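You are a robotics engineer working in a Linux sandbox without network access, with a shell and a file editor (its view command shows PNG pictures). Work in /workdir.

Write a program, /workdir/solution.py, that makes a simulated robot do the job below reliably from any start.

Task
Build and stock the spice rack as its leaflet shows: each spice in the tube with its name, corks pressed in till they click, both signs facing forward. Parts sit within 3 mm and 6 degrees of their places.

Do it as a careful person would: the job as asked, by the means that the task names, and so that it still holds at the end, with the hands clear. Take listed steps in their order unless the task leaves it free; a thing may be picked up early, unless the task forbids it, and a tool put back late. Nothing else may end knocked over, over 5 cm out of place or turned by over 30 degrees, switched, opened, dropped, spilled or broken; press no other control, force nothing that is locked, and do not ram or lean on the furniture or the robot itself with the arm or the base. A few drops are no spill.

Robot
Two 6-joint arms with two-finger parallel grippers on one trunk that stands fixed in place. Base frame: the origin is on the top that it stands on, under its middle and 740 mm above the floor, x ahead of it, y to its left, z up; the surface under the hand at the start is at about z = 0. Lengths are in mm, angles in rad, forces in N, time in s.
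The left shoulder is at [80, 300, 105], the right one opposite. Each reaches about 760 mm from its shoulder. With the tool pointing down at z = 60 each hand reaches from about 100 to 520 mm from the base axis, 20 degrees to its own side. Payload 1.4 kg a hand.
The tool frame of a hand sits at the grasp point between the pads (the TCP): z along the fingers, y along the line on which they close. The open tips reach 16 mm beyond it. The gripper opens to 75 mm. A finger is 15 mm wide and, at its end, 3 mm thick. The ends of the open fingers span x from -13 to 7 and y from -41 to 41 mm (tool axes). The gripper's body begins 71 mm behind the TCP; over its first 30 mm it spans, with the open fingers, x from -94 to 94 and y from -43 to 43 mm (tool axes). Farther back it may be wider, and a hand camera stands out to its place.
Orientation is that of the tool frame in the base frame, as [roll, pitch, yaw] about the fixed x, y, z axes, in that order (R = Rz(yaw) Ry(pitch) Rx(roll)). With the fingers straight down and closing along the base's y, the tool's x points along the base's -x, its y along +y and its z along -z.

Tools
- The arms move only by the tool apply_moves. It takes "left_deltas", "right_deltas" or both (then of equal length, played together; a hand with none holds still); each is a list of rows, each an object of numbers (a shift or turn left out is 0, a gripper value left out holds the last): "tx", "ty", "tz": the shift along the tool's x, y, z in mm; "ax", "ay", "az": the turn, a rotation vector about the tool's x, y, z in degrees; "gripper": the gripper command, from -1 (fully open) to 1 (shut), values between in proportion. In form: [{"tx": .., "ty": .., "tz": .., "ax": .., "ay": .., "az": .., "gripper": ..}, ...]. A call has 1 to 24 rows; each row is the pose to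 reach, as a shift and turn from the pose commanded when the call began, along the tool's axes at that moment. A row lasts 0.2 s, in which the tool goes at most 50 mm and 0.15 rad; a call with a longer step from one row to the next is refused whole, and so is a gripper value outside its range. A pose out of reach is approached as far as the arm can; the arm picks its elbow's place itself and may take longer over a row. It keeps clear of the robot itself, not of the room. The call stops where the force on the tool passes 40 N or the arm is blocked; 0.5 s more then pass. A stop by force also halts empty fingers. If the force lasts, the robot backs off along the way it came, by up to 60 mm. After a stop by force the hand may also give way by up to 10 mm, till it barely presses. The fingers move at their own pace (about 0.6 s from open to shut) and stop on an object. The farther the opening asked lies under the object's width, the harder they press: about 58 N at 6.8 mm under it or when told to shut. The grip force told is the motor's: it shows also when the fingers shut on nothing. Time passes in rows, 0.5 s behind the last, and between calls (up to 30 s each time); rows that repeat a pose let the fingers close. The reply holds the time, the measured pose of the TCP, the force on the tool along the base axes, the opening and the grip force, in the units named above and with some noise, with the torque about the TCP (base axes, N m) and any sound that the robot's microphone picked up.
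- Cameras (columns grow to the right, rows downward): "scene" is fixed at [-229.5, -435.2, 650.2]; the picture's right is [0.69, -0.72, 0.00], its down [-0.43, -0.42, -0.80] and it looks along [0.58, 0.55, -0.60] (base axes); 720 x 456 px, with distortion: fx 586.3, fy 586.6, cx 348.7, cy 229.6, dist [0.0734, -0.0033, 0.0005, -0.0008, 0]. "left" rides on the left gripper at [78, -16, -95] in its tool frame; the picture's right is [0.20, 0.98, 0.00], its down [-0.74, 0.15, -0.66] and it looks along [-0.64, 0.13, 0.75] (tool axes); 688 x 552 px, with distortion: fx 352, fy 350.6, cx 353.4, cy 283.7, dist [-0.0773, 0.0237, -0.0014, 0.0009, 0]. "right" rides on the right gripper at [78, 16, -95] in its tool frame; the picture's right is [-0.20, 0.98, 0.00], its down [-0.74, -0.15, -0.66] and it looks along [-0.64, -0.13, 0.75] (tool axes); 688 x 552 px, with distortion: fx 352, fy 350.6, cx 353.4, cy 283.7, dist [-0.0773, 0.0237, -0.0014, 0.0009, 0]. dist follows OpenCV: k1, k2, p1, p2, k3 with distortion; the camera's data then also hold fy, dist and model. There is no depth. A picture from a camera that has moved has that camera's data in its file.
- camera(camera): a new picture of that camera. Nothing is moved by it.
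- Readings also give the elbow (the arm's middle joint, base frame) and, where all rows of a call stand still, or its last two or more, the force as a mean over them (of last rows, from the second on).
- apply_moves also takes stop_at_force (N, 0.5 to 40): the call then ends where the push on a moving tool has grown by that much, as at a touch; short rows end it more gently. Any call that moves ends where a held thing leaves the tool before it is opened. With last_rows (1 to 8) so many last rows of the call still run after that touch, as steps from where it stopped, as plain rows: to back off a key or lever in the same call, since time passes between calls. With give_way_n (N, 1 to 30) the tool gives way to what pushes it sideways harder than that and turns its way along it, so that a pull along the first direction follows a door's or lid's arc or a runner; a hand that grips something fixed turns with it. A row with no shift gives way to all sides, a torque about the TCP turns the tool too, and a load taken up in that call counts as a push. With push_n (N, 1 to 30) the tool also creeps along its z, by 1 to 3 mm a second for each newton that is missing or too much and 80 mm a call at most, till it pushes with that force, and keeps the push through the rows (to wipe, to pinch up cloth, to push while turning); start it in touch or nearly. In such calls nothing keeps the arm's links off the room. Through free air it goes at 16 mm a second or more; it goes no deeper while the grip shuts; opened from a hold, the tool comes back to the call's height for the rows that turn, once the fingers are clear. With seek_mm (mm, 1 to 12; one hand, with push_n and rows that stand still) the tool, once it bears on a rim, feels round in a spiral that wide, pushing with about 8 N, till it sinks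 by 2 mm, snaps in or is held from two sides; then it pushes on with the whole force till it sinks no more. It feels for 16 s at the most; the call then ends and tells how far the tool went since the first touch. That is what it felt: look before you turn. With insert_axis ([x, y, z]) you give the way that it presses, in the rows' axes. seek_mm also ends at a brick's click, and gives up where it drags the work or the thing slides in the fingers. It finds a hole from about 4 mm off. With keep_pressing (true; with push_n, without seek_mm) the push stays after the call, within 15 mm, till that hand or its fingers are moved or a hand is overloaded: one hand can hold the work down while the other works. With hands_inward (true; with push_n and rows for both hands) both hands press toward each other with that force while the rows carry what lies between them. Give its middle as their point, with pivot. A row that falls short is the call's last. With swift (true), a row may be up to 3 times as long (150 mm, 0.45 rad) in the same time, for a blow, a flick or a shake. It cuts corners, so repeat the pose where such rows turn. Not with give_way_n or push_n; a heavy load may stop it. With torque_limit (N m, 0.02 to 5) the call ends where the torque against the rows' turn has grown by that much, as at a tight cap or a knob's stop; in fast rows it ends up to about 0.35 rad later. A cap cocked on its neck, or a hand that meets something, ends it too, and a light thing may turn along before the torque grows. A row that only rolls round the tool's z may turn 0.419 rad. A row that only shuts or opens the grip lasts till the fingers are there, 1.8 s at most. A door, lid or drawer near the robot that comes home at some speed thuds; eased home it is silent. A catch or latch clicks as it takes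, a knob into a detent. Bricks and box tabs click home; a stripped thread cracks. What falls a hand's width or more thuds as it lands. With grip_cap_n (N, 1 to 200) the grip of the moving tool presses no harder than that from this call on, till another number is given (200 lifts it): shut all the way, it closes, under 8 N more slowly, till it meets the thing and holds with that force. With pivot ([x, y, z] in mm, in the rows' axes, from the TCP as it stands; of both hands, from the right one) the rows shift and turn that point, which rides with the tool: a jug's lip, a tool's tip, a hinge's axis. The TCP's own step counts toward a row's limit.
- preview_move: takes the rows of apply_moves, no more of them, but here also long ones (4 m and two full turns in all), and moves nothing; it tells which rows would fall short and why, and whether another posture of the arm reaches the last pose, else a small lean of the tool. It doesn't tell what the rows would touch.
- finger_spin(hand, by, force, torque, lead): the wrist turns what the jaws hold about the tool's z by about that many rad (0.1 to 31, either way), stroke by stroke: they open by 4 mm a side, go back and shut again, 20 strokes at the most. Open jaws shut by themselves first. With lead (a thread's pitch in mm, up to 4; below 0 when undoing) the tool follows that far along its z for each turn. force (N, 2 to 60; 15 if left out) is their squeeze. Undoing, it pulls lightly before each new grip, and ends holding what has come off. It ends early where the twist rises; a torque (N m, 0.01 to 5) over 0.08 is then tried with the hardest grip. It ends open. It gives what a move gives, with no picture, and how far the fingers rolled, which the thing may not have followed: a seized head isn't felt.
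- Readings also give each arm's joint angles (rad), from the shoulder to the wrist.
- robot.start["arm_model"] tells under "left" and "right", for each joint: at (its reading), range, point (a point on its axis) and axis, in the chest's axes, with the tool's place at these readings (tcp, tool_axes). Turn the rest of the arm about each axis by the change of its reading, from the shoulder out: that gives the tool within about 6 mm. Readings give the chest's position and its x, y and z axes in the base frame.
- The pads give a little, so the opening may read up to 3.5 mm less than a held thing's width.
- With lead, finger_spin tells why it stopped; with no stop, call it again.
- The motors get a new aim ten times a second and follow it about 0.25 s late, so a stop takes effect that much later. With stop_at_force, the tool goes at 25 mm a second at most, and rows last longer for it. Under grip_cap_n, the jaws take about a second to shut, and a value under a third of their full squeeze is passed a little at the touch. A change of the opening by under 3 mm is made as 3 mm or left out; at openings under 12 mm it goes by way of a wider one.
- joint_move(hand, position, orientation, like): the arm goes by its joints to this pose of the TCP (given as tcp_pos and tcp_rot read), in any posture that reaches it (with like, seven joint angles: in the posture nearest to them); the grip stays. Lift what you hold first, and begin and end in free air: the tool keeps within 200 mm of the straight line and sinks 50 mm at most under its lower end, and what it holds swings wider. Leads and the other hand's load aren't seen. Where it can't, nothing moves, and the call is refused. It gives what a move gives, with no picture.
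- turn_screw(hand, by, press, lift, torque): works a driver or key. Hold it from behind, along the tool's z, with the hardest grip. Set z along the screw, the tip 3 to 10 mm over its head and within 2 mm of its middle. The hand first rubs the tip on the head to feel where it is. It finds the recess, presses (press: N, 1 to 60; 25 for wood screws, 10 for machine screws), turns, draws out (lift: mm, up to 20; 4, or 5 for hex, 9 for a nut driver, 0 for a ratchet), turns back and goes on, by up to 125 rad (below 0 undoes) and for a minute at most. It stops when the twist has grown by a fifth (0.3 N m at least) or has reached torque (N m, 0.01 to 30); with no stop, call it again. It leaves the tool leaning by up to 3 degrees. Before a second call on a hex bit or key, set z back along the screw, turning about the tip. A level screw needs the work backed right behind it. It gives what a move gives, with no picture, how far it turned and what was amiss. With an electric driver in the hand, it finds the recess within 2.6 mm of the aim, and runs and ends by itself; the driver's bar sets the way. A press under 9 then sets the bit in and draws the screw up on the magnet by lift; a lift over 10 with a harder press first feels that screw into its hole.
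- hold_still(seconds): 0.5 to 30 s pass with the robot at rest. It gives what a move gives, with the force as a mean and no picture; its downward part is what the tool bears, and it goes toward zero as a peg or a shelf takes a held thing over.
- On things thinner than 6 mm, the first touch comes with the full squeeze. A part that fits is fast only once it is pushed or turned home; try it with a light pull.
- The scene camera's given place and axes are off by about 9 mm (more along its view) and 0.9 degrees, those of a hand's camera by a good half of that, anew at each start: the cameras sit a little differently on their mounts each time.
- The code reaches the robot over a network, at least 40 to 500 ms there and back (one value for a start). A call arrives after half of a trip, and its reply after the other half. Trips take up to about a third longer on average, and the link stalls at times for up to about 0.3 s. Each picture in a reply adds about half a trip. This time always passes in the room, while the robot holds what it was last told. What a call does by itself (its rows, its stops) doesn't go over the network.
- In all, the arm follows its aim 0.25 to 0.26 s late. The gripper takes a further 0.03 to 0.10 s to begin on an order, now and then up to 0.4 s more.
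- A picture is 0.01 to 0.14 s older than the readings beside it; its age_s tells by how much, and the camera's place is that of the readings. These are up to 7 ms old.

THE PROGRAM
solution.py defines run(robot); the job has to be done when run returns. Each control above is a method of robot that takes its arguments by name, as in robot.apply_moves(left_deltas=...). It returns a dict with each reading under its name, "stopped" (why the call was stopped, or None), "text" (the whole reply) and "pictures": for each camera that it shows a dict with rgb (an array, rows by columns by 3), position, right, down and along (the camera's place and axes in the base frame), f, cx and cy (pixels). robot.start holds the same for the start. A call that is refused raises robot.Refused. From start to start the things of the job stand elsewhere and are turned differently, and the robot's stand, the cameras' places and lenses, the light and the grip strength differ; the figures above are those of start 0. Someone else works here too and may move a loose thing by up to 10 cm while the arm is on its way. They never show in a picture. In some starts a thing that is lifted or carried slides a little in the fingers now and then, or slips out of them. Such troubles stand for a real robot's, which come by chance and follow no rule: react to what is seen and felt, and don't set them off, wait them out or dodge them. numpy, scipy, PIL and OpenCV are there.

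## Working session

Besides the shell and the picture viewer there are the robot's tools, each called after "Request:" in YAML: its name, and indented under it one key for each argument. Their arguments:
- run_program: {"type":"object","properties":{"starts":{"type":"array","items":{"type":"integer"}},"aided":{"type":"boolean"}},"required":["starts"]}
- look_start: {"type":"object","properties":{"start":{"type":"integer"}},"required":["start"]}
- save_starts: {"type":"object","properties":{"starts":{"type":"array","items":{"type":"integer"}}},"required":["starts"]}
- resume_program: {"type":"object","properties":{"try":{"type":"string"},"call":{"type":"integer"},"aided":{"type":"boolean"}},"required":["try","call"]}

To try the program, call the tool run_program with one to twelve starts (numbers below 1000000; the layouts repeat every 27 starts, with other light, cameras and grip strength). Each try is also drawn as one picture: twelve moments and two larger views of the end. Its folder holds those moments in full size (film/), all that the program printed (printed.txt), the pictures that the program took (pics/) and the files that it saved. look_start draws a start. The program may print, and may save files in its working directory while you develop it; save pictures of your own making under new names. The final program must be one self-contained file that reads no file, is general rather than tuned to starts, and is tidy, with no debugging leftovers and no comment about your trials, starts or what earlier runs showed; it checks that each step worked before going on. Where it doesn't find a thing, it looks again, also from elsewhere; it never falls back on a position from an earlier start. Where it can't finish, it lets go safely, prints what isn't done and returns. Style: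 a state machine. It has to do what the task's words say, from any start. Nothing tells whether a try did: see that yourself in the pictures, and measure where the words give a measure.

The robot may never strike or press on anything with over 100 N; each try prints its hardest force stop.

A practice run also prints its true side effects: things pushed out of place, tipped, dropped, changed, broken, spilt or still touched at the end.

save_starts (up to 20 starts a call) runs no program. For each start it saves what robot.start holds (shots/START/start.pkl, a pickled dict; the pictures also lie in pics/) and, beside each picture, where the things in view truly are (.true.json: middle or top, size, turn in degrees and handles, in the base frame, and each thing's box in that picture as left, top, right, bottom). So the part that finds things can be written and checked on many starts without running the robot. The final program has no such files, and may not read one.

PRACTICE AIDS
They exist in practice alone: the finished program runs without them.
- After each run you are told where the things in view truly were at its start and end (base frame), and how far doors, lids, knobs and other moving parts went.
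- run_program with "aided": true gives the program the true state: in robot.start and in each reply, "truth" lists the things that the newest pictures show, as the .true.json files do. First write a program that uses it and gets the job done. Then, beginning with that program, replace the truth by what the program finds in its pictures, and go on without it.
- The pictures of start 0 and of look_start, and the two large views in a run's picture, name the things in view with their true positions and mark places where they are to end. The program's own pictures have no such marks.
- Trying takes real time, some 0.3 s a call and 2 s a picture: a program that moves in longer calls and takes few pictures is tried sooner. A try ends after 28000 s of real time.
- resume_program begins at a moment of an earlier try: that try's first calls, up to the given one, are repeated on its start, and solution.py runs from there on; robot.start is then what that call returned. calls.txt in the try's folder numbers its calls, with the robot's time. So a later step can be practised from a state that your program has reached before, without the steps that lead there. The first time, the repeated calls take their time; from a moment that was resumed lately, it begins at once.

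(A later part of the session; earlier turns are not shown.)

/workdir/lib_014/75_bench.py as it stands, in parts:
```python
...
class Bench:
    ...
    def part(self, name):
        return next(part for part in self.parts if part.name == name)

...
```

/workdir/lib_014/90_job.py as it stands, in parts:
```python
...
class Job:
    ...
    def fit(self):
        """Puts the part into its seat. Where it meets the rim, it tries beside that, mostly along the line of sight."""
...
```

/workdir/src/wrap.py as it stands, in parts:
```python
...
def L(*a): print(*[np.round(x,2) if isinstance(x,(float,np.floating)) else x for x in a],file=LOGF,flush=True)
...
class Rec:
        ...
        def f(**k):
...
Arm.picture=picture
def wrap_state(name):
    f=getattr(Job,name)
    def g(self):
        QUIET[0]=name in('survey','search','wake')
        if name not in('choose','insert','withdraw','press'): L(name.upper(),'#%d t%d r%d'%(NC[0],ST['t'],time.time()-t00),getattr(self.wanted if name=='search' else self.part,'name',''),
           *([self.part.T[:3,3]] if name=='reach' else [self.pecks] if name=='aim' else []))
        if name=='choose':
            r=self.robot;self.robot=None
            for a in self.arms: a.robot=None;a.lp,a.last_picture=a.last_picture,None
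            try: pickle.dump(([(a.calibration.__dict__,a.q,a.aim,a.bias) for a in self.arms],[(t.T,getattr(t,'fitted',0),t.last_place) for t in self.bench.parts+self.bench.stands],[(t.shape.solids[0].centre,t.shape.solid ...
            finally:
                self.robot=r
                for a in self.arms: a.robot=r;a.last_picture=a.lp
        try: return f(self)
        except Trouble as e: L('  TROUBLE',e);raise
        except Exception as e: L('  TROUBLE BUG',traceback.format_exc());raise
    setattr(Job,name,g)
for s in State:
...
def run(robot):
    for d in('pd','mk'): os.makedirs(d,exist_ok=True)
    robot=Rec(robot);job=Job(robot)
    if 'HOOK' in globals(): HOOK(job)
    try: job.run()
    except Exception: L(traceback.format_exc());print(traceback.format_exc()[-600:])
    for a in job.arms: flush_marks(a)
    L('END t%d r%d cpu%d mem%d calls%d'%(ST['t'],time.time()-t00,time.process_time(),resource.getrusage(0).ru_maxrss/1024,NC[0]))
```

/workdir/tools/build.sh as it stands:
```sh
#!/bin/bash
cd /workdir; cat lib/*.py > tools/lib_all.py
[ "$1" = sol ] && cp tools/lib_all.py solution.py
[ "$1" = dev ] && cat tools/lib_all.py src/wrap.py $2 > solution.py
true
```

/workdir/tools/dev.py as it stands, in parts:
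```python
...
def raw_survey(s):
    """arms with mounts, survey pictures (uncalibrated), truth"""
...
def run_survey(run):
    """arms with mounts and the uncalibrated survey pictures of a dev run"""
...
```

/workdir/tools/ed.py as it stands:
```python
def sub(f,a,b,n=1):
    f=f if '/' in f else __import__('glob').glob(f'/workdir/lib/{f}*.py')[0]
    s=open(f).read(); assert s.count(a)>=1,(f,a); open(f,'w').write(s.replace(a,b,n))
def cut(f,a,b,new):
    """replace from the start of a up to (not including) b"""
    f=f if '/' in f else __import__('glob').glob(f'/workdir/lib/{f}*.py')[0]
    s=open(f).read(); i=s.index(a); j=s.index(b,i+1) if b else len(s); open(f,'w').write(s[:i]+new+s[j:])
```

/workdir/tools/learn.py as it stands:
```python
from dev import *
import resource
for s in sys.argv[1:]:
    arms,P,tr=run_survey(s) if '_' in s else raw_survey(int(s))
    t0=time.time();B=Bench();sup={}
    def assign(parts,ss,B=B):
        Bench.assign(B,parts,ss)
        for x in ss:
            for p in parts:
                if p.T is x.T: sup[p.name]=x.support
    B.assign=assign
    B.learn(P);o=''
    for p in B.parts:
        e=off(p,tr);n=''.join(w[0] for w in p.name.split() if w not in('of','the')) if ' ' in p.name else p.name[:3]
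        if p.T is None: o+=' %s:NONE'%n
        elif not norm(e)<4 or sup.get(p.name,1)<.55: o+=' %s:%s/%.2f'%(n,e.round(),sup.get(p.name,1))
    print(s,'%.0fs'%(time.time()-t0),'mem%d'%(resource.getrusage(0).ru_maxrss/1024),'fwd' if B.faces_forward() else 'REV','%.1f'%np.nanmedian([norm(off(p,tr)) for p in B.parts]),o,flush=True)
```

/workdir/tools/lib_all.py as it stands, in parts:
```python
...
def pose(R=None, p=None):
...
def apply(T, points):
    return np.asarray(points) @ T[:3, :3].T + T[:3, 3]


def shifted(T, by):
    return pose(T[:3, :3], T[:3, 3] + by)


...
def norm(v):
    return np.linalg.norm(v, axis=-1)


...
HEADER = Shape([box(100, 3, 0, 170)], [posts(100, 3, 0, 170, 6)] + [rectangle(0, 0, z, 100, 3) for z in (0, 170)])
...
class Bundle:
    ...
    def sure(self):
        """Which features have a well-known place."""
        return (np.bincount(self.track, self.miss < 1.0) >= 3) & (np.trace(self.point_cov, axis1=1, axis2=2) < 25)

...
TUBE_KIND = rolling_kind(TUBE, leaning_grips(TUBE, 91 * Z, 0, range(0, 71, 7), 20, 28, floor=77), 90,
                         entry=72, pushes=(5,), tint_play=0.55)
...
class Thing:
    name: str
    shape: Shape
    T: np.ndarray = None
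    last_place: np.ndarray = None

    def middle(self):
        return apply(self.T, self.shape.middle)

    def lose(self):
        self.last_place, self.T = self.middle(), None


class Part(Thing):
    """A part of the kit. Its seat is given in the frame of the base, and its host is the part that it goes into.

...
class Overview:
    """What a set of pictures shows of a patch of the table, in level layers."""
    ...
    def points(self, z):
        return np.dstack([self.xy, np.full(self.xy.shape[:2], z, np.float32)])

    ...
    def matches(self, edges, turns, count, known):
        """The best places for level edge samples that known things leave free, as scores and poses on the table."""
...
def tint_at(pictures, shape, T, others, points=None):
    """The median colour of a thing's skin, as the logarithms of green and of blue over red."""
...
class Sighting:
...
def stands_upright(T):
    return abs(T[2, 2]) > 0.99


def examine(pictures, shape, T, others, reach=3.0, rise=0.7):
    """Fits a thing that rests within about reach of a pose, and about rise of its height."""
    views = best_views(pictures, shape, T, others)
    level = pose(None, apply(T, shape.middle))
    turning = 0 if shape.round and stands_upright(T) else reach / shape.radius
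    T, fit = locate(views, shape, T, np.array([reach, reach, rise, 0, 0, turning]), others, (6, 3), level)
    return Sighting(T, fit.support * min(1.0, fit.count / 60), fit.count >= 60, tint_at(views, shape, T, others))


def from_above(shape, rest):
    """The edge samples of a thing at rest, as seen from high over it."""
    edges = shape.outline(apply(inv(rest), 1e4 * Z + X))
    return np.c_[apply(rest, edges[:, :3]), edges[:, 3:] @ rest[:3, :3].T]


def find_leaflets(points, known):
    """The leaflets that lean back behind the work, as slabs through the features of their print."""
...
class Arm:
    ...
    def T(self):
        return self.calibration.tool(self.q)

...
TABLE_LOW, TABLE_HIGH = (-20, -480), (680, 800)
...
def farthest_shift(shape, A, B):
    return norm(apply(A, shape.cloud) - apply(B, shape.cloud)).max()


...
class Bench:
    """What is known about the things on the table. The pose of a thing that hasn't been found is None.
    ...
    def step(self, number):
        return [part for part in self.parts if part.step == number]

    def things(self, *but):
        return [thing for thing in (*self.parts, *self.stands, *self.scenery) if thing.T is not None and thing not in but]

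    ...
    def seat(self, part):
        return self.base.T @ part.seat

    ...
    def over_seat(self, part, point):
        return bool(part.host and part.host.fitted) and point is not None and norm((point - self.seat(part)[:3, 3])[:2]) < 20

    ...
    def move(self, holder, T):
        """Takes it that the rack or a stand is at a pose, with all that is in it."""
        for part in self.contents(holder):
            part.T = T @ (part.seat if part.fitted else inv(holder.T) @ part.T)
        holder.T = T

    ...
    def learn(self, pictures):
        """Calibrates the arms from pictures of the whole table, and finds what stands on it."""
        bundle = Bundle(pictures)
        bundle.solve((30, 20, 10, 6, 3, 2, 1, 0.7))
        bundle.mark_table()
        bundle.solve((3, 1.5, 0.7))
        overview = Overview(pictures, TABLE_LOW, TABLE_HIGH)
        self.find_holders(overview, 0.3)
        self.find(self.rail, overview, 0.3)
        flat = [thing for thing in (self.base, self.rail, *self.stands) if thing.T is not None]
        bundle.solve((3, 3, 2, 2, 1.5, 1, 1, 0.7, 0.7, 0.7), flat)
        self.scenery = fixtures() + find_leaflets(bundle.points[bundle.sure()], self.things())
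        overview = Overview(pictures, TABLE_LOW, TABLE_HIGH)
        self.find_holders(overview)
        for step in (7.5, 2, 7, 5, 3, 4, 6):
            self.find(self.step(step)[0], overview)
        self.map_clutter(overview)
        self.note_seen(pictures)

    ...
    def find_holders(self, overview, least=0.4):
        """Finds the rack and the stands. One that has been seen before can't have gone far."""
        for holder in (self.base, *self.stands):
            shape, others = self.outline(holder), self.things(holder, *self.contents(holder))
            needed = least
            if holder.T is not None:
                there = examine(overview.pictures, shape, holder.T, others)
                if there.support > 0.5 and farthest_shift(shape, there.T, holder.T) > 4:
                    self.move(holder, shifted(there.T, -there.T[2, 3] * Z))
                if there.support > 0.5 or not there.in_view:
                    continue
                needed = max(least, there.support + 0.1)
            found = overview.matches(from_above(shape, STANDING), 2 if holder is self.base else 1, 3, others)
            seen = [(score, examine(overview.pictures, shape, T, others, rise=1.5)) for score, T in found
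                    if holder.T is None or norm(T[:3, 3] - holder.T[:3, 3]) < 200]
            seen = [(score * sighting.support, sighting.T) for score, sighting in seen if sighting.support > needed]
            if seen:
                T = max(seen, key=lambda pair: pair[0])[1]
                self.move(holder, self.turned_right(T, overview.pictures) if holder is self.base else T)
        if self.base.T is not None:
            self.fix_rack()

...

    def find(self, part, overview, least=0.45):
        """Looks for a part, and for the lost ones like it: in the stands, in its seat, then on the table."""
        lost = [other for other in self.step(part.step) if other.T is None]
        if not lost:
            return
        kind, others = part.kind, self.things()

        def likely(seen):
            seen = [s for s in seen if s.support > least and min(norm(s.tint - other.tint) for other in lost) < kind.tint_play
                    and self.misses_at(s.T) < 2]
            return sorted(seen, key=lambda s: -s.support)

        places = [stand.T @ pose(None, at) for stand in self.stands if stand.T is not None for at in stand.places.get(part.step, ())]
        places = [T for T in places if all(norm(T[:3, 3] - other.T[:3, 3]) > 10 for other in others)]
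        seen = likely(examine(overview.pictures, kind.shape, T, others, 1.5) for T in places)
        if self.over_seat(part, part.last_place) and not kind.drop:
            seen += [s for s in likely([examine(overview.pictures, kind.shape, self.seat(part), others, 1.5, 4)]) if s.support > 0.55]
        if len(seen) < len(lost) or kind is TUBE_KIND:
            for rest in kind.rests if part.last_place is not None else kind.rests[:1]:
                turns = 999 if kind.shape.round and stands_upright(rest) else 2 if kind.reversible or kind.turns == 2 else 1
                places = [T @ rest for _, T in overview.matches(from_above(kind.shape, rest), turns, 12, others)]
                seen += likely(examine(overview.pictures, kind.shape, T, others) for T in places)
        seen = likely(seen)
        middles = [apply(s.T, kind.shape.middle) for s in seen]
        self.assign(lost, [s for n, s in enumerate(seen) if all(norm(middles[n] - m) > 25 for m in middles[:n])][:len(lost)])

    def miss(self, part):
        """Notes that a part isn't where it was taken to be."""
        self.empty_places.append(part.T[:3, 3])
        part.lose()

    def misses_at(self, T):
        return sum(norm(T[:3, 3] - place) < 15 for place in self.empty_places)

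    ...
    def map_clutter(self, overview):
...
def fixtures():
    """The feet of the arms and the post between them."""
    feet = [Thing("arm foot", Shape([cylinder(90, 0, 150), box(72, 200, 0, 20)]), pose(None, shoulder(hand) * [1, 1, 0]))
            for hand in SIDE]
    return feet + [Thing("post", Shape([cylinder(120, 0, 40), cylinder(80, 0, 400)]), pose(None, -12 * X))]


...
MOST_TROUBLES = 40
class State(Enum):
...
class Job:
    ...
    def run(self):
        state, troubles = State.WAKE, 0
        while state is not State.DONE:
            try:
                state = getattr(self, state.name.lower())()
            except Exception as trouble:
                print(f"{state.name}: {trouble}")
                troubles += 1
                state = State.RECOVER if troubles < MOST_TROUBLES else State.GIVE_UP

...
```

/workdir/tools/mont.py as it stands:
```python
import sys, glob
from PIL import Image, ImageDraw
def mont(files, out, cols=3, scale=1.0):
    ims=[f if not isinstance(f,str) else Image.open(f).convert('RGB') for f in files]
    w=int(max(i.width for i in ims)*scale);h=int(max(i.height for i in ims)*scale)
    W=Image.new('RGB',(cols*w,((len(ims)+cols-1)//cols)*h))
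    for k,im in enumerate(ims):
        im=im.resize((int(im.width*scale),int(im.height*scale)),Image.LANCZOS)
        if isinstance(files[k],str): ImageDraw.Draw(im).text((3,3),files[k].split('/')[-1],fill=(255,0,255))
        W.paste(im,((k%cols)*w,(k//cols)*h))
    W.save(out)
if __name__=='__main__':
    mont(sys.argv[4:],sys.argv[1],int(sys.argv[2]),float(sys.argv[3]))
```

```bash
cd /workdir && cat > /tmp/e4.py <<'EOF'
from ed import *
cut('75','    def find(self,','    def miss(','''    def find(self, part, overview, least=0.45):
        """Looks for a part, and for the lost ones of its step: in the stands, in its seat, then on the table."""
        lost = [other for other in self.step(part.step) if other.T is None]
        kinds, others = list(dict.fromkeys(other.kind for other in lost)), self.things()

        def likely(kind, places, *reaches):
            seen = (examine(overview.pictures, kind.shape, T, others, *reaches) for T in places)
            return [s for s in seen if s.support > least and self.misses_at(s.T) < 2
                    and min(norm(s.tint - other.tint) for other in lost) < kind.tint_play]

        places = [stand.T @ pose(None, at) for stand in self.stands if stand.T is not None for at in stand.places.get(part.step, ())]
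        places = [T for T in places if all(norm((T - other.T)[:3, 3]) > 10 for other in others)]
        seen = [s for kind in kinds for s in likely(kind, places, 1.5)]
        if part in lost and self.over_seat(part, part.last_place) and not part.kind.drop:
            seen += [s for s in likely(part.kind, [self.seat(part)], 1.5, 4) if s.support > 0.55]
        for kind in kinds if len(distinct(seen)) < len(lost) or part.kind is TUBE_KIND else ():
            for rest in kind.rests if part.last_place is not None else kind.rests[:1]:
                turns = 999 if kind.shape.round and stands_upright(rest) else 2 if kind.reversible or kind.turns == 2 else 1
                seen += likely(kind, [T @ rest for _, T in overview.matches(from_above(kind.shape, rest), turns, 12, others)])
        self.assign(lost, distinct(seen)[:len(lost)])

''')
sub('75','''                if there.support > 0.5 and farthest_shift(shape, there.T, holder.T) > 4:
                    self.move(holder, shifted(there.T, -there.T[2, 3] * Z))
''','''                if there.support > 0.5:
                    self.move(holder, there.T)
''')
sub('65','''    T: np.ndarray
    support: float
    in_view: bool
    tint: np.ndarray
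''','''    T: np.ndarray
    middle: np.ndarray
    support: float
    in_view: bool
    tint: np.ndarray


def distinct(sightings):
    """The best sighting of each thing, the clearest first."""
    best = sorted(sightings, key=lambda seen: -seen.support)
    return [seen for n, seen in enumerate(best) if all(norm(seen.middle - other.middle) > 25 for other in best[:n])]
''')
sub('65','''    return Sighting(T, fit.support * min(1.0, fit.count / 60), fit.count >= 60, tint_at(views, shape, T, others))
''','''    support = fit.support * min(1.0, fit.count / 60)
    return Sighting(T, apply(T, shape.middle), support, fit.count >= 60, tint_at(views, shape, T, others))
''')
EOF
tools/py /tmp/e4.py; time tools/par tools/learn.py 3 4 6 9 13 14 21 013_start51 014_start46 014_start43
```

```text
3 39s mem344 fwd 2.4  tr:[-1. -1.  0.]/0.47 rt:[0. 4. 1.]/0.46 cin:[-1. -0.  4.]/0.62 van:[-1. -1.  3.]/0.54 cbt:NONE cgt:NONE hs:NONE
4 42s mem365 fwd 1.7  hs:NONE
6 42s mem374 fwd 2.4  rt:[0. 3. 0.]/0.53 cbt:[  61. -447.   -0.]/0.48 cgt:[-3.  1.  0.]/0.45
9 43s mem407 fwd 1.9  cgt:[-2. -1.  1.]/0.46 hs:NONE
13 42s mem383 fwd 1.6  rt:[-0.  1.  1.]/0.49 gt:[ 0. -0.  1.]/0.48 van:[ 1.  1. -0.]/0.55 cbt:[-2.  1.  1.]/0.52 cgt:NONE hs:NONE
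013_start51 45s mem407 fwd 1.7  hs:NONE
014_start46 46s mem390 REV 1.2  cbt:[-3. -0.  1.]/0.52 cgt:[-2. -2.  1.]/0.46 hs:NONE
14 40s mem407 fwd 2.0  rt:[-3.  2.  1.]/0.53 cbt:[-2.  2.  1.]/0.54 cgt:[-0.  1.  1.]/0.54 hs:NONE
014_start43 43s mem416 fwd 2.6  rt:[-1.  4.  1.]/0.70 gt:[-0.  4.  1.]/0.63 cbt:[-2.  0.  1.]/0.55 cgt:[-4. -1.  1.]/0.51
21 43s mem385 fwd 1.7  rt:NONE cgt:NONE
real	3m40.955s
user	7m3.383s
sys	0m12.861s
```

```bash
cd /workdir && cat > /tmp/d1.py <<'EOF'
from dev import *
for s in sys.argv[1:]:
    arms,P,tr=run_survey(s) if '_' in s else raw_survey(int(s))
    B=Bench();ex=lib_all.examine
    def e2(pics,shape,T,oth,*a,**k):
        r=ex(pics,shape,T,oth,*a,**k)
        if shape is HEADER: print(s,r.support,r.in_view,r.tint,r.T[:3,3],T[:3,3],[t.name for t in oth],[t['centre'] for t in tr if 'header' in t['name']]);pickle.dump((arms,P,[t.T for t in B.parts+B.stands],tr,[(t.shape.solids[0].centre,t.shape.solids[0].half,t.T) for t in B.scenery[3:]]),open('/tmp/h%s.pkl'%s,'wb'));raise StopIteration
        return r
    lib_all.examine=e2
    try: B.learn(P)
    except Exception as e: print(repr(e))
    lib_all.examine=ex
EOF
tools/par /tmp/d1.py 4 9
```

```text
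RuntimeError('generator raised StopIteration')
RuntimeError('generator raised StopIteration')
4 0.17207558763044073 False [-0.65 -1.08] [ 452.61 -134.69    5.43] [ 452.61 -134.69    5.6 ] ['rack base', 'top rail', 'card stand', 'filling stand', 'arm foot', 'arm foot', 'post', 'leaflet', 'leaflet'] [[451.0, -135.0, 90.0]]
9 0.935958840948149 True [-0.57 -0.95] [452.81  65.28   5.86] [451.08  64.61   6.5 ] ['rack base', 'top rail', 'card stand', 'filling stand', 'arm foot', 'arm foot', 'post', 'leaflet', 'leaflet', 'leaflet', 'leaflet', 'leaflet'] [[451.0, 65.0, 90.0]]
```

```bash
cd /workdir && cat > /tmp/e5.py <<'EOF'
from ed import *
cut('75','        self.scenery = fixtures() + find_leaflets(','        self.map_clutter(overview)','''        overview = Overview(pictures, TABLE_LOW, TABLE_HIGH)
        self.find_holders(overview)
        for step in (7.5, 2, 7, 5):
            self.find(self.step(step)[0], overview)
        self.scenery += find_leaflets(bundle.points[bundle.sure()], self.things())
        for step in (3, 4, 6):
            self.find(self.step(step)[0], overview)
''')
EOF
tools/py /tmp/e5.py; time tools/par tools/learn.py 3 4 9 13 14 21 013_start51 014_start46
```

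```text
3 36s mem346 fwd 2.1  tr:[-1. -1.  0.]/0.47 rt:[0. 4. 1.]/0.46 cin:[-1. -0.  4.]/0.62 van:[-1. -1.  3.]/0.54 cbt:NONE cgt:NONE
4 38s mem344 fwd 1.6 
9 45s mem374 fwd 1.8  cgt:[-2. -1.  1.]/0.46
013_start51 49s mem391 fwd 1.7 
13 44s mem374 fwd 1.6  rt:[-0.  1.  1.]/0.49 gt:[ 0. -0.  1.]/0.48 van:[ 1.  1. -0.]/0.55 cbt:[-2.  1.  1.]/0.52 cgt:NONE
14 43s mem391 fwd 1.9  rt:[-3.  2.  1.]/0.53 cbt:[-2.  2.  1.]/0.54 cgt:[-0.  1.  1.]/0.54
014_start46 49s mem382 REV 1.4  cbt:[-3. -0.  1.]/0.52 cgt:[-2. -2.  1.]/0.46
21 46s mem382 fwd 1.7  rt:NONE cgt:NONE
real	3m4.770s
user	5m47.799s
sys	0m12.535s
```

```bash
cd /workdir && tools/build.sh dev && python -m pyflakes tools/lib_all.py 2>&1 | head; python -c "import ast;ast.parse(open('solution.py').read())"
```

```text
python3.13: No module named pyflakes
```

Request:
run_program:
  starts: [27,46,48,44,45,47]
  aided: true

```text
start 27: the program ran to its end; ended at 5900 s after 2101 calls; force stops 0; side effects: none; picture: runs/016_start27/film.png
truly, at the start (base frame, mm): rack base middle [405.0, 62.0, 11.0], turned -81.0 degrees; top rail middle [188.0, 114.0, 6.0], turned 159.0 degrees; rack upright middle [339.0, -115.0, 42.0], turned -82.0 degrees; rack upright middle [346.0, -171.0, 42.0], turned -82.0 degrees; red-labelled tube middle [369.0, 361.0, 53.0], turned 61.0 degrees; long cinnamon bark middle [436.0, 243.0, 45.0], turned -89.0 degrees; blue-labelled tube middle [435.0, 303.0, 58.0], turned -89.0 degrees; vanilla pod bundle middle [346.0, 242.0, 47.0], turned -89.0 degrees; green-labelled tube middle [124.0, 221.0, 53.0], turned -127.0 degrees; lemongrass stalk middle [256.0, 241.0, 47.0], turned -89.0 degrees; header sign middle [416.0, -133.0, 90.0], turned -82.0 degrees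; price sign middle [276.0, -152.0, 23.0], turned -82.0 degrees; cork stopper middle [218.0, -3.0, 13.0], turned -83.0 degrees; cork stopper middle [133.0, -118.0, 13.0], turned -126.0 degrees; cork stopper middle [144.0, -56.0, 13.0], turned -90.0 degrees; iron bridge middle [410.0, -315.0, 27.0], turned -90.0 degrees
truly, at the end (base frame, mm): rack base middle [405.0, 62.0, 11.0], turned -81.0 degrees; top rail middle [188.0, 114.0, 6.0], turned 159.0 degrees; rack upright middle [339.0, -115.0, 42.0], turned -82.0 degrees; rack upright middle [346.0, -171.0, 42.0], turned -82.0 degrees; red-labelled tube middle [369.0, 361.0, 53.0], turned 61.0 degrees; long cinnamon bark middle [436.0, 243.0, 45.0], turned -89.0 degrees; blue-labelled tube middle [435.0, 303.0, 58.0], turned -89.0 degrees; vanilla pod bundle middle [346.0, 242.0, 47.0], turned -89.0 degrees; green-labelled tube middle [124.0, 221.0, 53.0], turned -127.0 degrees; lemongrass stalk middle [256.0, 241.0, 47.0], turned -89.0 degrees; header sign middle [416.0, -133.0, 90.0], turned -82.0 degrees; price sign middle [276.0, -152.0, 23.0], turned -82.0 degrees; cork stopper middle [218.0, -3.0, 13.0], turned -83.0 degrees; cork stopper middle [133.0, -118.0, 13.0], turned -126.0 degrees; cork stopper middle [144.0, -56.0, 13.0], turned -90.0 degrees; napkin middle [128.0, 517.0, 17.0], its own corners [[145.0, 559.0, 1.0], [205.0, 531.0, 13.0], [173.0, 482.0, 10.0], [17.0, 543.0, 1.0]], 30% lying open
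SURVEY: list index out of range
SURVEY: list index out of range
SURVEY: list index out of range
SURVEY: list index out of range
SURVEY: list index out of range
SURVEY: list index out of range
SURVEY: list index out of range
SURVEY: list index out of range
SURVEY: list index out of range
SURVEY: list index out of range
SURVEY: list index out of range
SURVEY: list index out of range
SURVEY: list index out of range
SURVEY: list index out of range
SURVEY: list index out of range
SURVEY: list index out of range
SURVEY: list index out of range
SURVEY: list index out of range
SURVEY: list index out of range
SURVEY: list index out of range
SURVEY: list index out of range
SURVEY: list index out of range
SURVEY: list index out of range
SURVEY: list index out of range
SURVEY: list index out of range
SURVEY: list index out of range
SURVEY: list index out of range
SURVEY: list index out of range
SURVEY: list index out of range
SURVEY: list index out of range
SURVEY: list index out of range
SURVEY: list index out of range
SURVEY: list index out of range
SURVEY: list index out of range
SURVEY: list index out of range
SURVEY: list index out of range
SURVEY: list index out of range
SURVEY: list index out of range
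SURVEY: list index out of range
SURVEY: list index out of range
Not done: rack base, left upright, right upright, top rail, red tube, blue tube, green tube, cinnamon, vanilla, lemongrass, cork of the red tube, cork of the blue tube, cork of the green tube, price sign, header sign

start 46: the program ran to its end; ended at 5867 s after 2101 calls; force stops 0; side effects: none; picture: runs/016_start46/film.png
truly, at the start (base frame, mm): rack base middle [387.0, 83.0, 11.0], turned 82.0 degrees; top rail middle [256.0, 76.0, 6.0], turned -87.0 degrees; rack upright middle [326.0, -95.0, 42.0], turned -96.0 degrees; rack upright middle [320.0, -151.0, 42.0], turned -96.0 degrees; red-labelled tube middle [351.0, 353.0, 53.0], turned -7.0 degrees; long cinnamon bark middle [427.0, 249.0, 45.0], turned -90.0 degrees; blue-labelled tube middle [118.0, 130.0, 53.0], turned 66.0 degrees; vanilla pod bundle middle [337.0, 249.0, 47.0], turned -90.0 degrees; green-labelled tube middle [179.0, 68.0, 53.0], turned 142.0 degrees; lemongrass stalk middle [247.0, 249.0, 47.0], turned -90.0 degrees; header sign middle [396.0, -131.0, 90.0], turned -96.0 degrees; price sign middle [256.0, -116.0, 23.0], turned -96.0 degrees; cork stopper middle [119.0, 56.0, 13.0], turned -20.0 degrees; cork stopper middle [152.0, -69.0, 13.0], turned -133.0 degrees; cork stopper middle [20.0, -95.0, 13.0], turned -89.0 degrees; iron bridge middle [410.0, -315.0, 27.0], turned -90.0 degrees
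truly, at the end (base frame, mm): rack base middle [387.0, 83.0, 11.0], turned 82.0 degrees; top rail middle [256.0, 76.0, 6.0], turned -87.0 degrees; rack upright middle [326.0, -95.0, 42.0], turned -96.0 degrees; rack upright middle [320.0, -151.0, 42.0], turned -96.0 degrees; red-labelled tube middle [351.0, 353.0, 53.0], turned -7.0 degrees; long cinnamon bark middle [427.0, 249.0, 45.0], turned -90.0 degrees; blue-labelled tube middle [118.0, 130.0, 53.0], turned 66.0 degrees; vanilla pod bundle middle [337.0, 249.0, 47.0], turned -90.0 degrees; green-labelled tube middle [179.0, 68.0, 53.0], turned 142.0 degrees; lemongrass stalk middle [247.0, 249.0, 47.0], turned -90.0 degrees; header sign middle [396.0, -131.0, 90.0], turned -96.0 degrees; price sign middle [256.0, -116.0, 23.0], turned -96.0 degrees; cork stopper middle [119.0, 56.0, 13.0], turned -20.0 degrees; cork stopper middle [152.0, -69.0, 13.0], turned -133.0 degrees; cork stopper middle [20.0, -95.0, 13.0], turned -89.0 degrees; napkin middle [128.0, 517.0, 17.0], its own corners [[145.0, 559.0, 1.0], [205.0, 531.0, 13.0], [173.0, 482.0, 10.0], [17.0, 543.0, 1.0]], 30% lying open
SURVEY: list index out of range
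SURVEY: list index out of range
SURVEY: list index out of range
SURVEY: list index out of range
SURVEY: list index out of range
SURVEY: list index out of range
SURVEY: list index out of range
SURVEY: list index out of range
SURVEY: list index out of range
SURVEY: list index out of range
SURVEY: list index out of range
SURVEY: list index out of range
SURVEY: list index out of range
SURVEY: list index out of range
SURVEY: list index out of range
SURVEY: list index out of range
SURVEY: list index out of range
SURVEY: list index out of range
SURVEY: list index out of range
SURVEY: list index out of range
SURVEY: list index out of range
SURVEY: list index out of range
SURVEY: list index out of range
SURVEY: list index out of range
SURVEY: list index out of range
SURVEY: list index out of range
SURVEY: list index out of range
SURVEY: list index out of range
SURVEY: list index out of range
SURVEY: list index out of range
SURVEY: list index out of range
SURVEY: list index out of range
SURVEY: list index out of range
SURVEY: list index out of range
SURVEY: list index out of range
SURVEY: list index out of range
SURVEY: list index out of range
SURVEY: list index out of range
SURVEY: list index out of range
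SURVEY: list index out of range
Not done: rack base, left upright, right upright, top rail, red tube, blue tube, green tube, cinnamon, vanilla, lemongrass, cork of the red tube, cork of the blue tube, cork of the green tube, price sign, header sign

start 48: the program ran to its end; ended at 5669 s after 2101 calls; force stops 0; side effects: none; picture: runs/016_start48/film.png
truly, at the start (base frame, mm): rack base middle [370.0, 64.0, 11.0], turned -101.0 degrees; top rail middle [223.0, 21.0, 6.0], turned -89.0 degrees; rack upright middle [372.0, -114.0, 42.0], turned -92.0 degrees; rack upright middle [370.0, -170.0, 42.0], turned -92.0 degrees; red-labelled tube middle [61.0, 124.0, 53.0], turned 67.0 degrees; long cinnamon bark middle [434.0, 229.0, 45.0], turned -93.0 degrees; blue-labelled tube middle [370.0, 359.0, 53.0], turned 134.0 degrees; vanilla pod bundle middle [344.0, 233.0, 47.0], turned -93.0 degrees; green-labelled tube middle [119.0, 154.0, 53.0], turned -24.0 degrees; lemongrass stalk middle [254.0, 238.0, 47.0], turned -93.0 degrees; header sign middle [445.0, -144.0, 90.0], turned -92.0 degrees; price sign middle [304.0, -139.0, 23.0], turned -92.0 degrees; cork stopper middle [125.0, -153.0, 13.0], turned -126.0 degrees; cork stopper middle [116.0, 0.0, 13.0], turned -74.0 degrees; iron bridge middle [410.0, -315.0, 27.0], turned -90.0 degrees; burr spindle middle [465.0, -350.0, 64.0], turned -90.0 degrees
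truly, at the end (base frame, mm): rack base middle [370.0, 64.0, 11.0], turned -101.0 degrees; top rail middle [223.0, 21.0, 6.0], turned -89.0 degrees; red-labelled tube middle [61.0, 124.0, 53.0], turned 67.0 degrees; blue-labelled tube middle [370.0, 359.0, 53.0], turned 134.0 degrees; vanilla pod bundle middle [344.0, 233.0, 47.0], turned -93.0 degrees; green-labelled tube middle [119.0, 154.0, 53.0], turned -24.0 degrees; lemongrass stalk middle [254.0, 238.0, 47.0], turned -93.0 degrees; header sign middle [445.0, -144.0, 90.0], turned -92.0 degrees; price sign middle [304.0, -139.0, 23.0], turned -92.0 degrees; cork stopper middle [125.0, -153.0, 13.0], turned -126.0 degrees; cork stopper middle [116.0, 0.0, 13.0], turned -74.0 degrees; napkin middle [128.0, 517.0, 17.0], its own corners [[145.0, 559.0, 1.0], [205.0, 531.0, 13.0], [173.0, 482.0, 10.0], [17.0, 543.0, 1.0]], 30% lying open; catch drawer middle [265.0, -375.0, 20.0], turned -90.0 degrees; walnut mill box middle [402.0, -510.0, 67.0], turned -90.0 degrees; copper hopper middle [292.0, -275.0, 23.0], turned -90.0 degrees; iron bridge middle [410.0, -315.0, 27.0], turned -90.0 degrees
SURVEY: list index out of range
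SURVEY: list index out of range
SURVEY: list index out of range
SURVEY: list index out of range
SURVEY: list index out of range
SURVEY: list index out of range
SURVEY: list index out of range
SURVEY: list index out of range
SURVEY: list index out of range
SURVEY: list index out of range
SURVEY: list index out of range
SURVEY: list index out of range
SURVEY: list index out of range
SURVEY: list index out of range
SURVEY: list index out of range
SURVEY: list index out of range
SURVEY: list index out of range
SURVEY: list index out of range
SURVEY: list index out of range
SURVEY: list index out of range
SURVEY: list index out of range
SURVEY: list index out of range
SURVEY: list index out of range
SURVEY: list index out of range
SURVEY: list index out of range
SURVEY: list index out of range
SURVEY: list index out of range
SURVEY: list index out of range
SURVEY: list index out of range
SURVEY: list index out of range
SURVEY: list index out of range
SURVEY: list index out of range
SURVEY: list index out of range
SURVEY: list index out of range
SURVEY: list index out of range
SURVEY: list index out of range
SURVEY: list index out of range
SURVEY: list index out of range
SURVEY: list index out of range
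SURVEY: list index out of range
Not done: rack base, left upright, right upright, top rail, red tube, blue tube, green tube, cinnamon, vanilla, lemongrass, cork of the red tube, cork of the blue tube, cork of the green tube, price sign, header sign

start 44: the program ran to its end; ended at 5665 s after 2101 calls; force stops 0; side effects: none; picture: runs/016_start44/film.png
truly, at the start (base frame, mm): rack base middle [394.0, 94.0, 11.0], turned -96.0 degrees; top rail middle [255.0, 84.0, 6.0], turned -100.0 degrees; rack upright middle [342.0, -90.0, 42.0], turned -95.0 degrees; rack upright middle [337.0, -146.0, 42.0], turned -95.0 degrees; red-labelled tube middle [166.0, 315.0, 53.0], turned -120.0 degrees; long cinnamon bark middle [427.0, 249.0, 45.0], turned -90.0 degrees; blue-labelled tube middle [538.0, 359.0, 53.0], turned 173.0 degrees; vanilla pod bundle middle [337.0, 249.0, 47.0], turned -90.0 degrees; green-labelled tube middle [174.0, 166.0, 53.0], turned -158.0 degrees; lemongrass stalk middle [247.0, 249.0, 47.0], turned -90.0 degrees; header sign middle [413.0, -125.0, 90.0], turned -95.0 degrees; price sign middle [273.0, -112.0, 23.0], turned -95.0 degrees; cork stopper middle [80.0, -100.0, 13.0], turned -97.0 degrees; cork stopper middle [139.0, -36.0, 13.0], turned 50.0 degrees; cork stopper middle [161.0, -187.0, 13.0], turned 157.0 degrees; iron bridge middle [410.0, -315.0, 27.0], turned -90.0 degrees
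truly, at the end (base frame, mm): rack base middle [394.0, 94.0, 11.0], turned -96.0 degrees; top rail middle [255.0, 84.0, 6.0], turned -100.0 degrees; red-labelled tube middle [166.0, 315.0, 53.0], turned -120.0 degrees; long cinnamon bark middle [427.0, 249.0, 45.0], turned -90.0 degrees; blue-labelled tube middle [538.0, 359.0, 53.0], turned 173.0 degrees; vanilla pod bundle middle [337.0, 249.0, 47.0], turned -90.0 degrees; green-labelled tube middle [174.0, 166.0, 53.0], turned -158.0 degrees; lemongrass stalk middle [247.0, 249.0, 47.0], turned -90.0 degrees; header sign middle [413.0, -125.0, 90.0], turned -95.0 degrees; price sign middle [273.0, -112.0, 23.0], turned -95.0 degrees; cork stopper middle [80.0, -100.0, 13.0], turned -97.0 degrees; cork stopper middle [139.0, -36.0, 13.0], turned 50.0 degrees; cork stopper middle [161.0, -187.0, 13.0], turned 157.0 degrees; napkin middle [128.0, 517.0, 17.0], its own corners [[145.0, 559.0, 1.0], [205.0, 531.0, 13.0], [173.0, 482.0, 10.0], [17.0, 543.0, 1.0]], 30% lying open; catch drawer middle [265.0, -375.0, 20.0], turned -90.0 degrees; walnut mill box middle [402.0, -510.0, 67.0], turned -90.0 degrees
SURVEY: list index out of range
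SURVEY: list index out of range
SURVEY: list index out of range
SURVEY: list index out of range
SURVEY: list index out of range
SURVEY: list index out of range
SURVEY: list index out of range
SURVEY: list index out of range
SURVEY: list index out of range
SURVEY: list index out of range
SURVEY: list index out of range
SURVEY: list index out of range
SURVEY: list index out of range
SURVEY: list index out of range
SURVEY: list index out of range
SURVEY: list index out of range
SURVEY: list index out of range
SURVEY: list index out of range
SURVEY: list index out of range
SURVEY: list index out of range
SURVEY: list index out of range
SURVEY: list index out of range
SURVEY: list index out of range
SURVEY: list index out of range
SURVEY: list index out of range
SURVEY: list index out of range
SURVEY: list index out of range
SURVEY: list index out of range
SURVEY: list index out of range
SURVEY: list index out of range
SURVEY: list index out of range
SURVEY: list index out of range
SURVEY: list index out of range
SURVEY: list index out of range
SURVEY: list index out of range
SURVEY: list index out of range
SURVEY: list index out of range
SURVEY: list index out of range
SURVEY: list index out of range
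SURVEY: list index out of range
Not done: rack base, left upright, right upright, top rail, red tube, blue tube, green tube, cinnamon, vanilla, lemongrass, cork of the red tube, cork of the blue tube, cork of the green tube, price sign, header sign

start 45: the program ran to its end; ended at 5376 s after 2101 calls; force stops 0; side effects: none; picture: runs/016_start45/film.png
truly, at the start (base frame, mm): rack base middle [393.0, 361.0, 11.0], turned -93.0 degrees; top rail middle [284.0, 376.0, 6.0], turned -88.0 degrees; rack upright middle [371.0, 187.0, 42.0], turned -95.0 degrees; rack upright middle [366.0, 131.0, 42.0], turned -95.0 degrees; red-labelled tube middle [147.0, 425.0, 53.0], turned -5.0 degrees; long cinnamon bark middle [427.0, 549.0, 45.0], turned -90.0 degrees; blue-labelled tube middle [203.0, 438.0, 53.0], turned 170.0 degrees; vanilla pod bundle middle [337.0, 549.0, 47.0], turned -90.0 degrees; green-labelled tube middle [83.0, 597.0, 53.0], turned -119.0 degrees; lemongrass stalk middle [247.0, 549.0, 47.0], turned -90.0 degrees; header sign middle [442.0, 153.0, 90.0], turned -95.0 degrees; price sign middle [302.0, 165.0, 23.0], turned -95.0 degrees; cork stopper middle [217.0, 103.0, 13.0], turned -101.0 degrees; cork stopper middle [164.0, 555.0, 13.0], turned -160.0 degrees; cork stopper middle [206.0, 280.0, 13.0], turned 160.0 degrees; steel crank middle [367.0, -381.0, 9.0], turned -90.0 degrees
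truly, at the end (base frame, mm): rack base middle [393.0, 361.0, 11.0], turned -93.0 degrees; top rail middle [284.0, 376.0, 6.0], turned -88.0 degrees; rack upright middle [371.0, 187.0, 42.0], turned -95.0 degrees; rack upright middle [366.0, 131.0, 42.0], turned -95.0 degrees; red-labelled tube middle [147.0, 425.0, 53.0], turned -5.0 degrees; long cinnamon bark middle [427.0, 549.0, 45.0], turned -90.0 degrees; blue-labelled tube middle [203.0, 438.0, 53.0], turned 170.0 degrees; vanilla pod bundle middle [337.0, 549.0, 47.0], turned -90.0 degrees; green-labelled tube middle [83.0, 597.0, 53.0], turned -119.0 degrees; lemongrass stalk middle [247.0, 549.0, 47.0], turned -90.0 degrees; header sign middle [442.0, 153.0, 90.0], turned -95.0 degrees; cork stopper middle [217.0, 103.0, 13.0], turned -101.0 degrees; cork stopper middle [164.0, 555.0, 13.0], turned -160.0 degrees; cork stopper middle [206.0, 280.0, 13.0], turned 160.0 degrees; filling stand middle [337.0, 580.0, 9.0], turned -90.0 degrees; steel crank middle [367.0, -381.0, 9.0], turned -90.0 degrees
SURVEY: list index out of range
SURVEY: list index out of range
SURVEY: list index out of range
SURVEY: list index out of range
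SURVEY: list index out of range
SURVEY: list index out of range
SURVEY: list index out of range
SURVEY: list index out of range
SURVEY: list index out of range
SURVEY: list index out of range
SURVEY: list index out of range
SURVEY: list index out of range
SURVEY: list index out of range
SURVEY: list index out of range
SURVEY: list index out of range
SURVEY: list index out of range
SURVEY: list index out of range
SURVEY: list index out of range
SURVEY: list index out of range
SURVEY: list index out of range
SURVEY: list index out of range
SURVEY: list index out of range
SURVEY: list index out of range
SURVEY: list index out of range
SURVEY: list index out of range
SURVEY: list index out of range
SURVEY: list index out of range
SURVEY: list index out of range
SURVEY: list index out of range
SURVEY: list index out of range
SURVEY: list index out of range
SURVEY: list index out of range
SURVEY: list index out of range
SURVEY: list index out of range
SURVEY: list index out of range
SURVEY: list index out of range
SURVEY: list index out of range
SURVEY: list index out of range
SURVEY: list index out of range
SURVEY: list index out of range
Not done: rack base, left upright, right upright, top rail, red tube, blue tube, green tube, cinnamon, vanilla, lemongrass, cork of the red tube, cork of the blue tube, cork of the green tube, price sign, header sign

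start 47: the program ran to its end; ended at 5265 s after 2101 calls; force stops 0; side effects: none; picture: runs/016_start47/film.png
truly, at the start (base frame, mm): rack base middle [377.0, 279.0, 11.0], turned -86.0 degrees; top rail middle [250.0, 290.0, 6.0], turned -96.0 degrees; rack upright middle [365.0, 106.0, 42.0], turned -97.0 degrees; rack upright middle [358.0, 51.0, 42.0], turned -97.0 degrees; red-labelled tube middle [365.0, 560.0, 53.0], turned 8.0 degrees; long cinnamon bark middle [427.0, 449.0, 45.0], turned -90.0 degrees; blue-labelled tube middle [139.0, 495.0, 53.0], turned -12.0 degrees; vanilla pod bundle middle [337.0, 449.0, 47.0], turned -90.0 degrees; green-labelled tube middle [175.0, 435.0, 53.0], turned 106.0 degrees; lemongrass stalk middle [247.0, 449.0, 47.0], turned -90.0 degrees; header sign middle [435.0, 69.0, 90.0], turned -97.0 degrees; price sign middle [295.0, 87.0, 23.0], turned -97.0 degrees; cork stopper middle [353.0, -46.0, 13.0], turned -149.0 degrees; cork stopper middle [544.0, 1.0, 13.0], turned -1.0 degrees; cork stopper middle [130.0, 190.0, 13.0], turned -52.0 degrees; walnut mill box middle [402.0, -310.0, 67.0], turned -90.0 degrees
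truly, at the end (base frame, mm): rack base middle [377.0, 279.0, 11.0], turned -86.0 degrees; top rail middle [250.0, 290.0, 6.0], turned -96.0 degrees; rack upright middle [365.0, 106.0, 42.0], turned -97.0 degrees; rack upright middle [358.0, 51.0, 42.0], turned -97.0 degrees; red-labelled tube middle [365.0, 560.0, 53.0], turned 8.0 degrees; long cinnamon bark middle [427.0, 449.0, 45.0], turned -90.0 degrees; blue-labelled tube middle [139.0, 495.0, 53.0], turned -12.0 degrees; vanilla pod bundle middle [337.0, 449.0, 47.0], turned -90.0 degrees; header sign middle [435.0, 69.0, 90.0], turned -97.0 degrees; price sign middle [295.0, 87.0, 23.0], turned -97.0 degrees; cork stopper middle [353.0, -46.0, 13.0], turned -149.0 degrees; cork stopper middle [544.0, 1.0, 13.0], turned -1.0 degrees; cork stopper middle [130.0, 190.0, 13.0], turned -52.0 degrees; filling stand middle [337.0, 480.0, 9.0], turned -90.0 degrees; steel crank middle [367.0, -481.0, 9.0], turned -90.0 degrees; walnut mill box middle [402.0, -310.0, 67.0], turned -90.0 degrees
SURVEY: list index out of range
SURVEY: list index out of range
SURVEY: list index out of range
SURVEY: list index out of range
SURVEY: list index out of range
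SURVEY: list index out of range
SURVEY: list index out of range
SURVEY: list index out of range
SURVEY: list index out of range
SURVEY: list index out of range
SURVEY: list index out of range
SURVEY: list index out of range
SURVEY: list index out of range
SURVEY: list index out of range
SURVEY: list index out of range
SURVEY: list index out of range
SURVEY: list index out of range
SURVEY: list index out of range
SURVEY: list index out of range
SURVEY: list index out of range
SURVEY: list index out of range
SURVEY: list index out of range
SURVEY: list index out of range
SURVEY: list index out of range
SURVEY: list index out of range
SURVEY: list index out of range
SURVEY: list index out of range
SURVEY: list index out of range
SURVEY: list index out of range
SURVEY: list index out of range
SURVEY: list index out of range
SURVEY: list index out of range
SURVEY: list index out of range
SURVEY: list index out of range
SURVEY: list index out of range
SURVEY: list index out of range
SURVEY: list index out of range
SURVEY: list index out of range
SURVEY: list index out of range
SURVEY: list index out of range
Not done: rack base, left upright, right upright, top rail, red tube, blue tube, green tube, cinnamon, vanilla, lemongrass, cork of the red tube, cork of the blue tube, cork of the green tube, price sign, header sign
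```

```bash
cd /workdir; grep -m1 -A28 BUG runs/016_start44/trace.txt; du -sh runs/016_start44
```

```text
  TROUBLE BUG Traceback (most recent call last):
  File "solution.py", line 2646, in g
    try: return f(self)
                ~^^^^^^
  File "solution.py", line 2194, in survey
    self.bench.learn(pictures)
    ~~~~~~~~~~~~~~~~^^^^^^^^^^
  File "solution.py", line 1505, in learn
    self.find(self.step(step)[0], overview)
    ~~~~~~~~~^^^^^^^^^^^^^^^^^^^^^^^^^^^^^^
  File "solution.py", line 1578, in find
    self.assign(lost, distinct(seen)[:len(lost)])
    ~~~~~~~~~~~^^^^^^^^^^^^^^^^^^^^^^^^^^^^^^^^^^
  File "solution.py", line 2655, in g
    r=f(self,*a,**k);say(self,r,*a,**k);return r
                     ~~~^^^^^^^^^^^^^^^
  File "solution.py", line 2663, in <lambda>
    after(Bench,'assign',lambda b,r,ps,ss:L('   sightings',ps[0].name,' '.join('%d@%d,%d,%d(%d,%d)'%(100*s.support,*s.T[:3,3],*(100*s.tint)) for s in ss)))
                                                           ~~^^^
IndexError: list index out of range

RECOVER #72 t140 r139 
SURVEY #72 t140 r139 
   sightings top rail 83@253,83,1(-41,-80)
   sightings header sign 62@413,-125,5(-12,-36)
   sightings left upright 71@341,-90,6(-52,-106) 64@336,-146,6(-47,-97)
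   sightings price sign 68@272,-111,5(-23,-73)
   sightings cinnamon 81@426,249,3(-53,-96) 64@246,249,4(-11,-77) 62@336,249,4(-31,-68)
  TROUBLE BUG Traceback (most recent call last):
484M	runs/016_start44
```

```bash
cd /workdir && cat > /tmp/e6.py <<'EOF'
from ed import *
W='/workdir/src/wrap.py'
sub(W,"L('   sightings',ps[0].name,","ps and L('   sightings',ps[0].name,")
sub(W,"""        except Trouble as e: L('  TROUBLE',e);raise
        except Exception as e: L('  TROUBLE BUG',traceback.format_exc());raise
""","""        except (Trouble,self.arm.robot.Refused) as e: L('  TROUBLE',e);ST['tr']=ST.get('tr',0)+1;raise
        except Exception as e: L('  TROUBLE BUG',traceback.format_exc());raise Abort(traceback.format_exc()[-400:])
""")
sub(W,"""        QUIET[0]=name in(""","""        if ST.get('tr',0)>LIMIT[0] or NC[0]>LIMIT[1] or os.path.exists('/workdir/STOP'): raise Abort('dev limit')
        QUIET[0]=name in(""")
sub(W,"def wrap_state(name):","class Abort(BaseException): pass\nLIMIT=[10,1100]\ndef wrap_state(name):")
sub(W,"""            r=self.robot;self.robot=None
            for a in self.arms: a.robot=None;a.lp,a.last_picture=a.last_picture,None
            try: pickle""","""            pickle""")
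cut(W,"            finally:","        try: return f(self)","")
sub(W,"    except Exception: L(traceback.format_exc());print(traceback.format_exc()[-600:])","    except Abort as e: print('ABORT',e)")
sub('90',"""                troubles += 1
""","""                troubles += 1 if self.stage is State.CHOOSE else MOST_TROUBLES / 4
""")
EOF
tools/py /tmp/e6.py; tools/build.sh dev; sed -n 45,75p src/wrap.py; for r in runs/016_*; do ls $r/pics | sort -n | tail -n +45 | sed "s|^|$r/pics/|" | xargs rm; done; du -sh runs/016_start44
```

```text
            for u,v in uv: cv2.circle(im,(int(u*16),int(v*16)),10,c,-1,cv2.LINE_AA,4)
        cv2.imwrite('mk/%03d.jpg'%p.call,im[::-1,::-1]);del p.marks
def picture(arm):
    flush_marks(arm);p=_picture(arm);p.call=NC[0]
    pickle.dump((arm.hand,arm.gap),open('pd/%03d.gap'%NC[0],'wb'))
    if not QUIET[0]: L('   pic',NC[0])
    return p
Arm.picture=picture
class Abort(BaseException): pass
LIMIT=[10,1100]
def wrap_state(name):
    f=getattr(Job,name)
    def g(self):
        if ST.get('tr',0)>LIMIT[0] or NC[0]>LIMIT[1] or os.path.exists('/workdir/STOP'): raise Abort('dev limit')
        QUIET[0]=name in('survey','search','wake')
        if name not in('choose','insert','withdraw','press'): L(name.upper(),'#%d t%d r%d'%(NC[0],ST['t'],time.time()-t00),getattr(self.wanted if name=='search' else self.part,'name',''),
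           *([self.part.T[:3,3]] if name=='reach' else [self.pecks] if name=='aim' else []))
        if name=='choose':
            pickle.dump(([(a.calibration.__dict__,a.q,a.aim,a.bias) for a in self.arms],[(t.T,getattr(t,'fitted',0),t.last_place) for t in self.bench.parts+self.bench.stands],[(t.shape.solids[0].centre,t.shape.solids[0].half,t.T) for t in self.bench.scenery[3:]]),open('pd/%03d.state'%NC[0],'wb'))
        try: return f(self)
        except (Trouble,self.arm.robot.Refused) as e: L('  TROUBLE',e);ST['tr']=ST.get('tr',0)+1;raise
        except Exception as e: L('  TROUBLE BUG',traceback.format_exc());raise Abort(traceback.format_exc()[-400:])
    setattr(Job,name,g)
for s in State:
    if s is not State.DONE: wrap_state(s.name.lower())
def after(cls,name,say):
    f=getattr(cls,name)
    def g(self,*a,**k):
        r=f(self,*a,**k);say(self,r,*a,**k);return r
    setattr(cls,name,g)
def rel(j): return err(j.hold.part_pose(),j.hold.T)
24M	runs/016_start44
```

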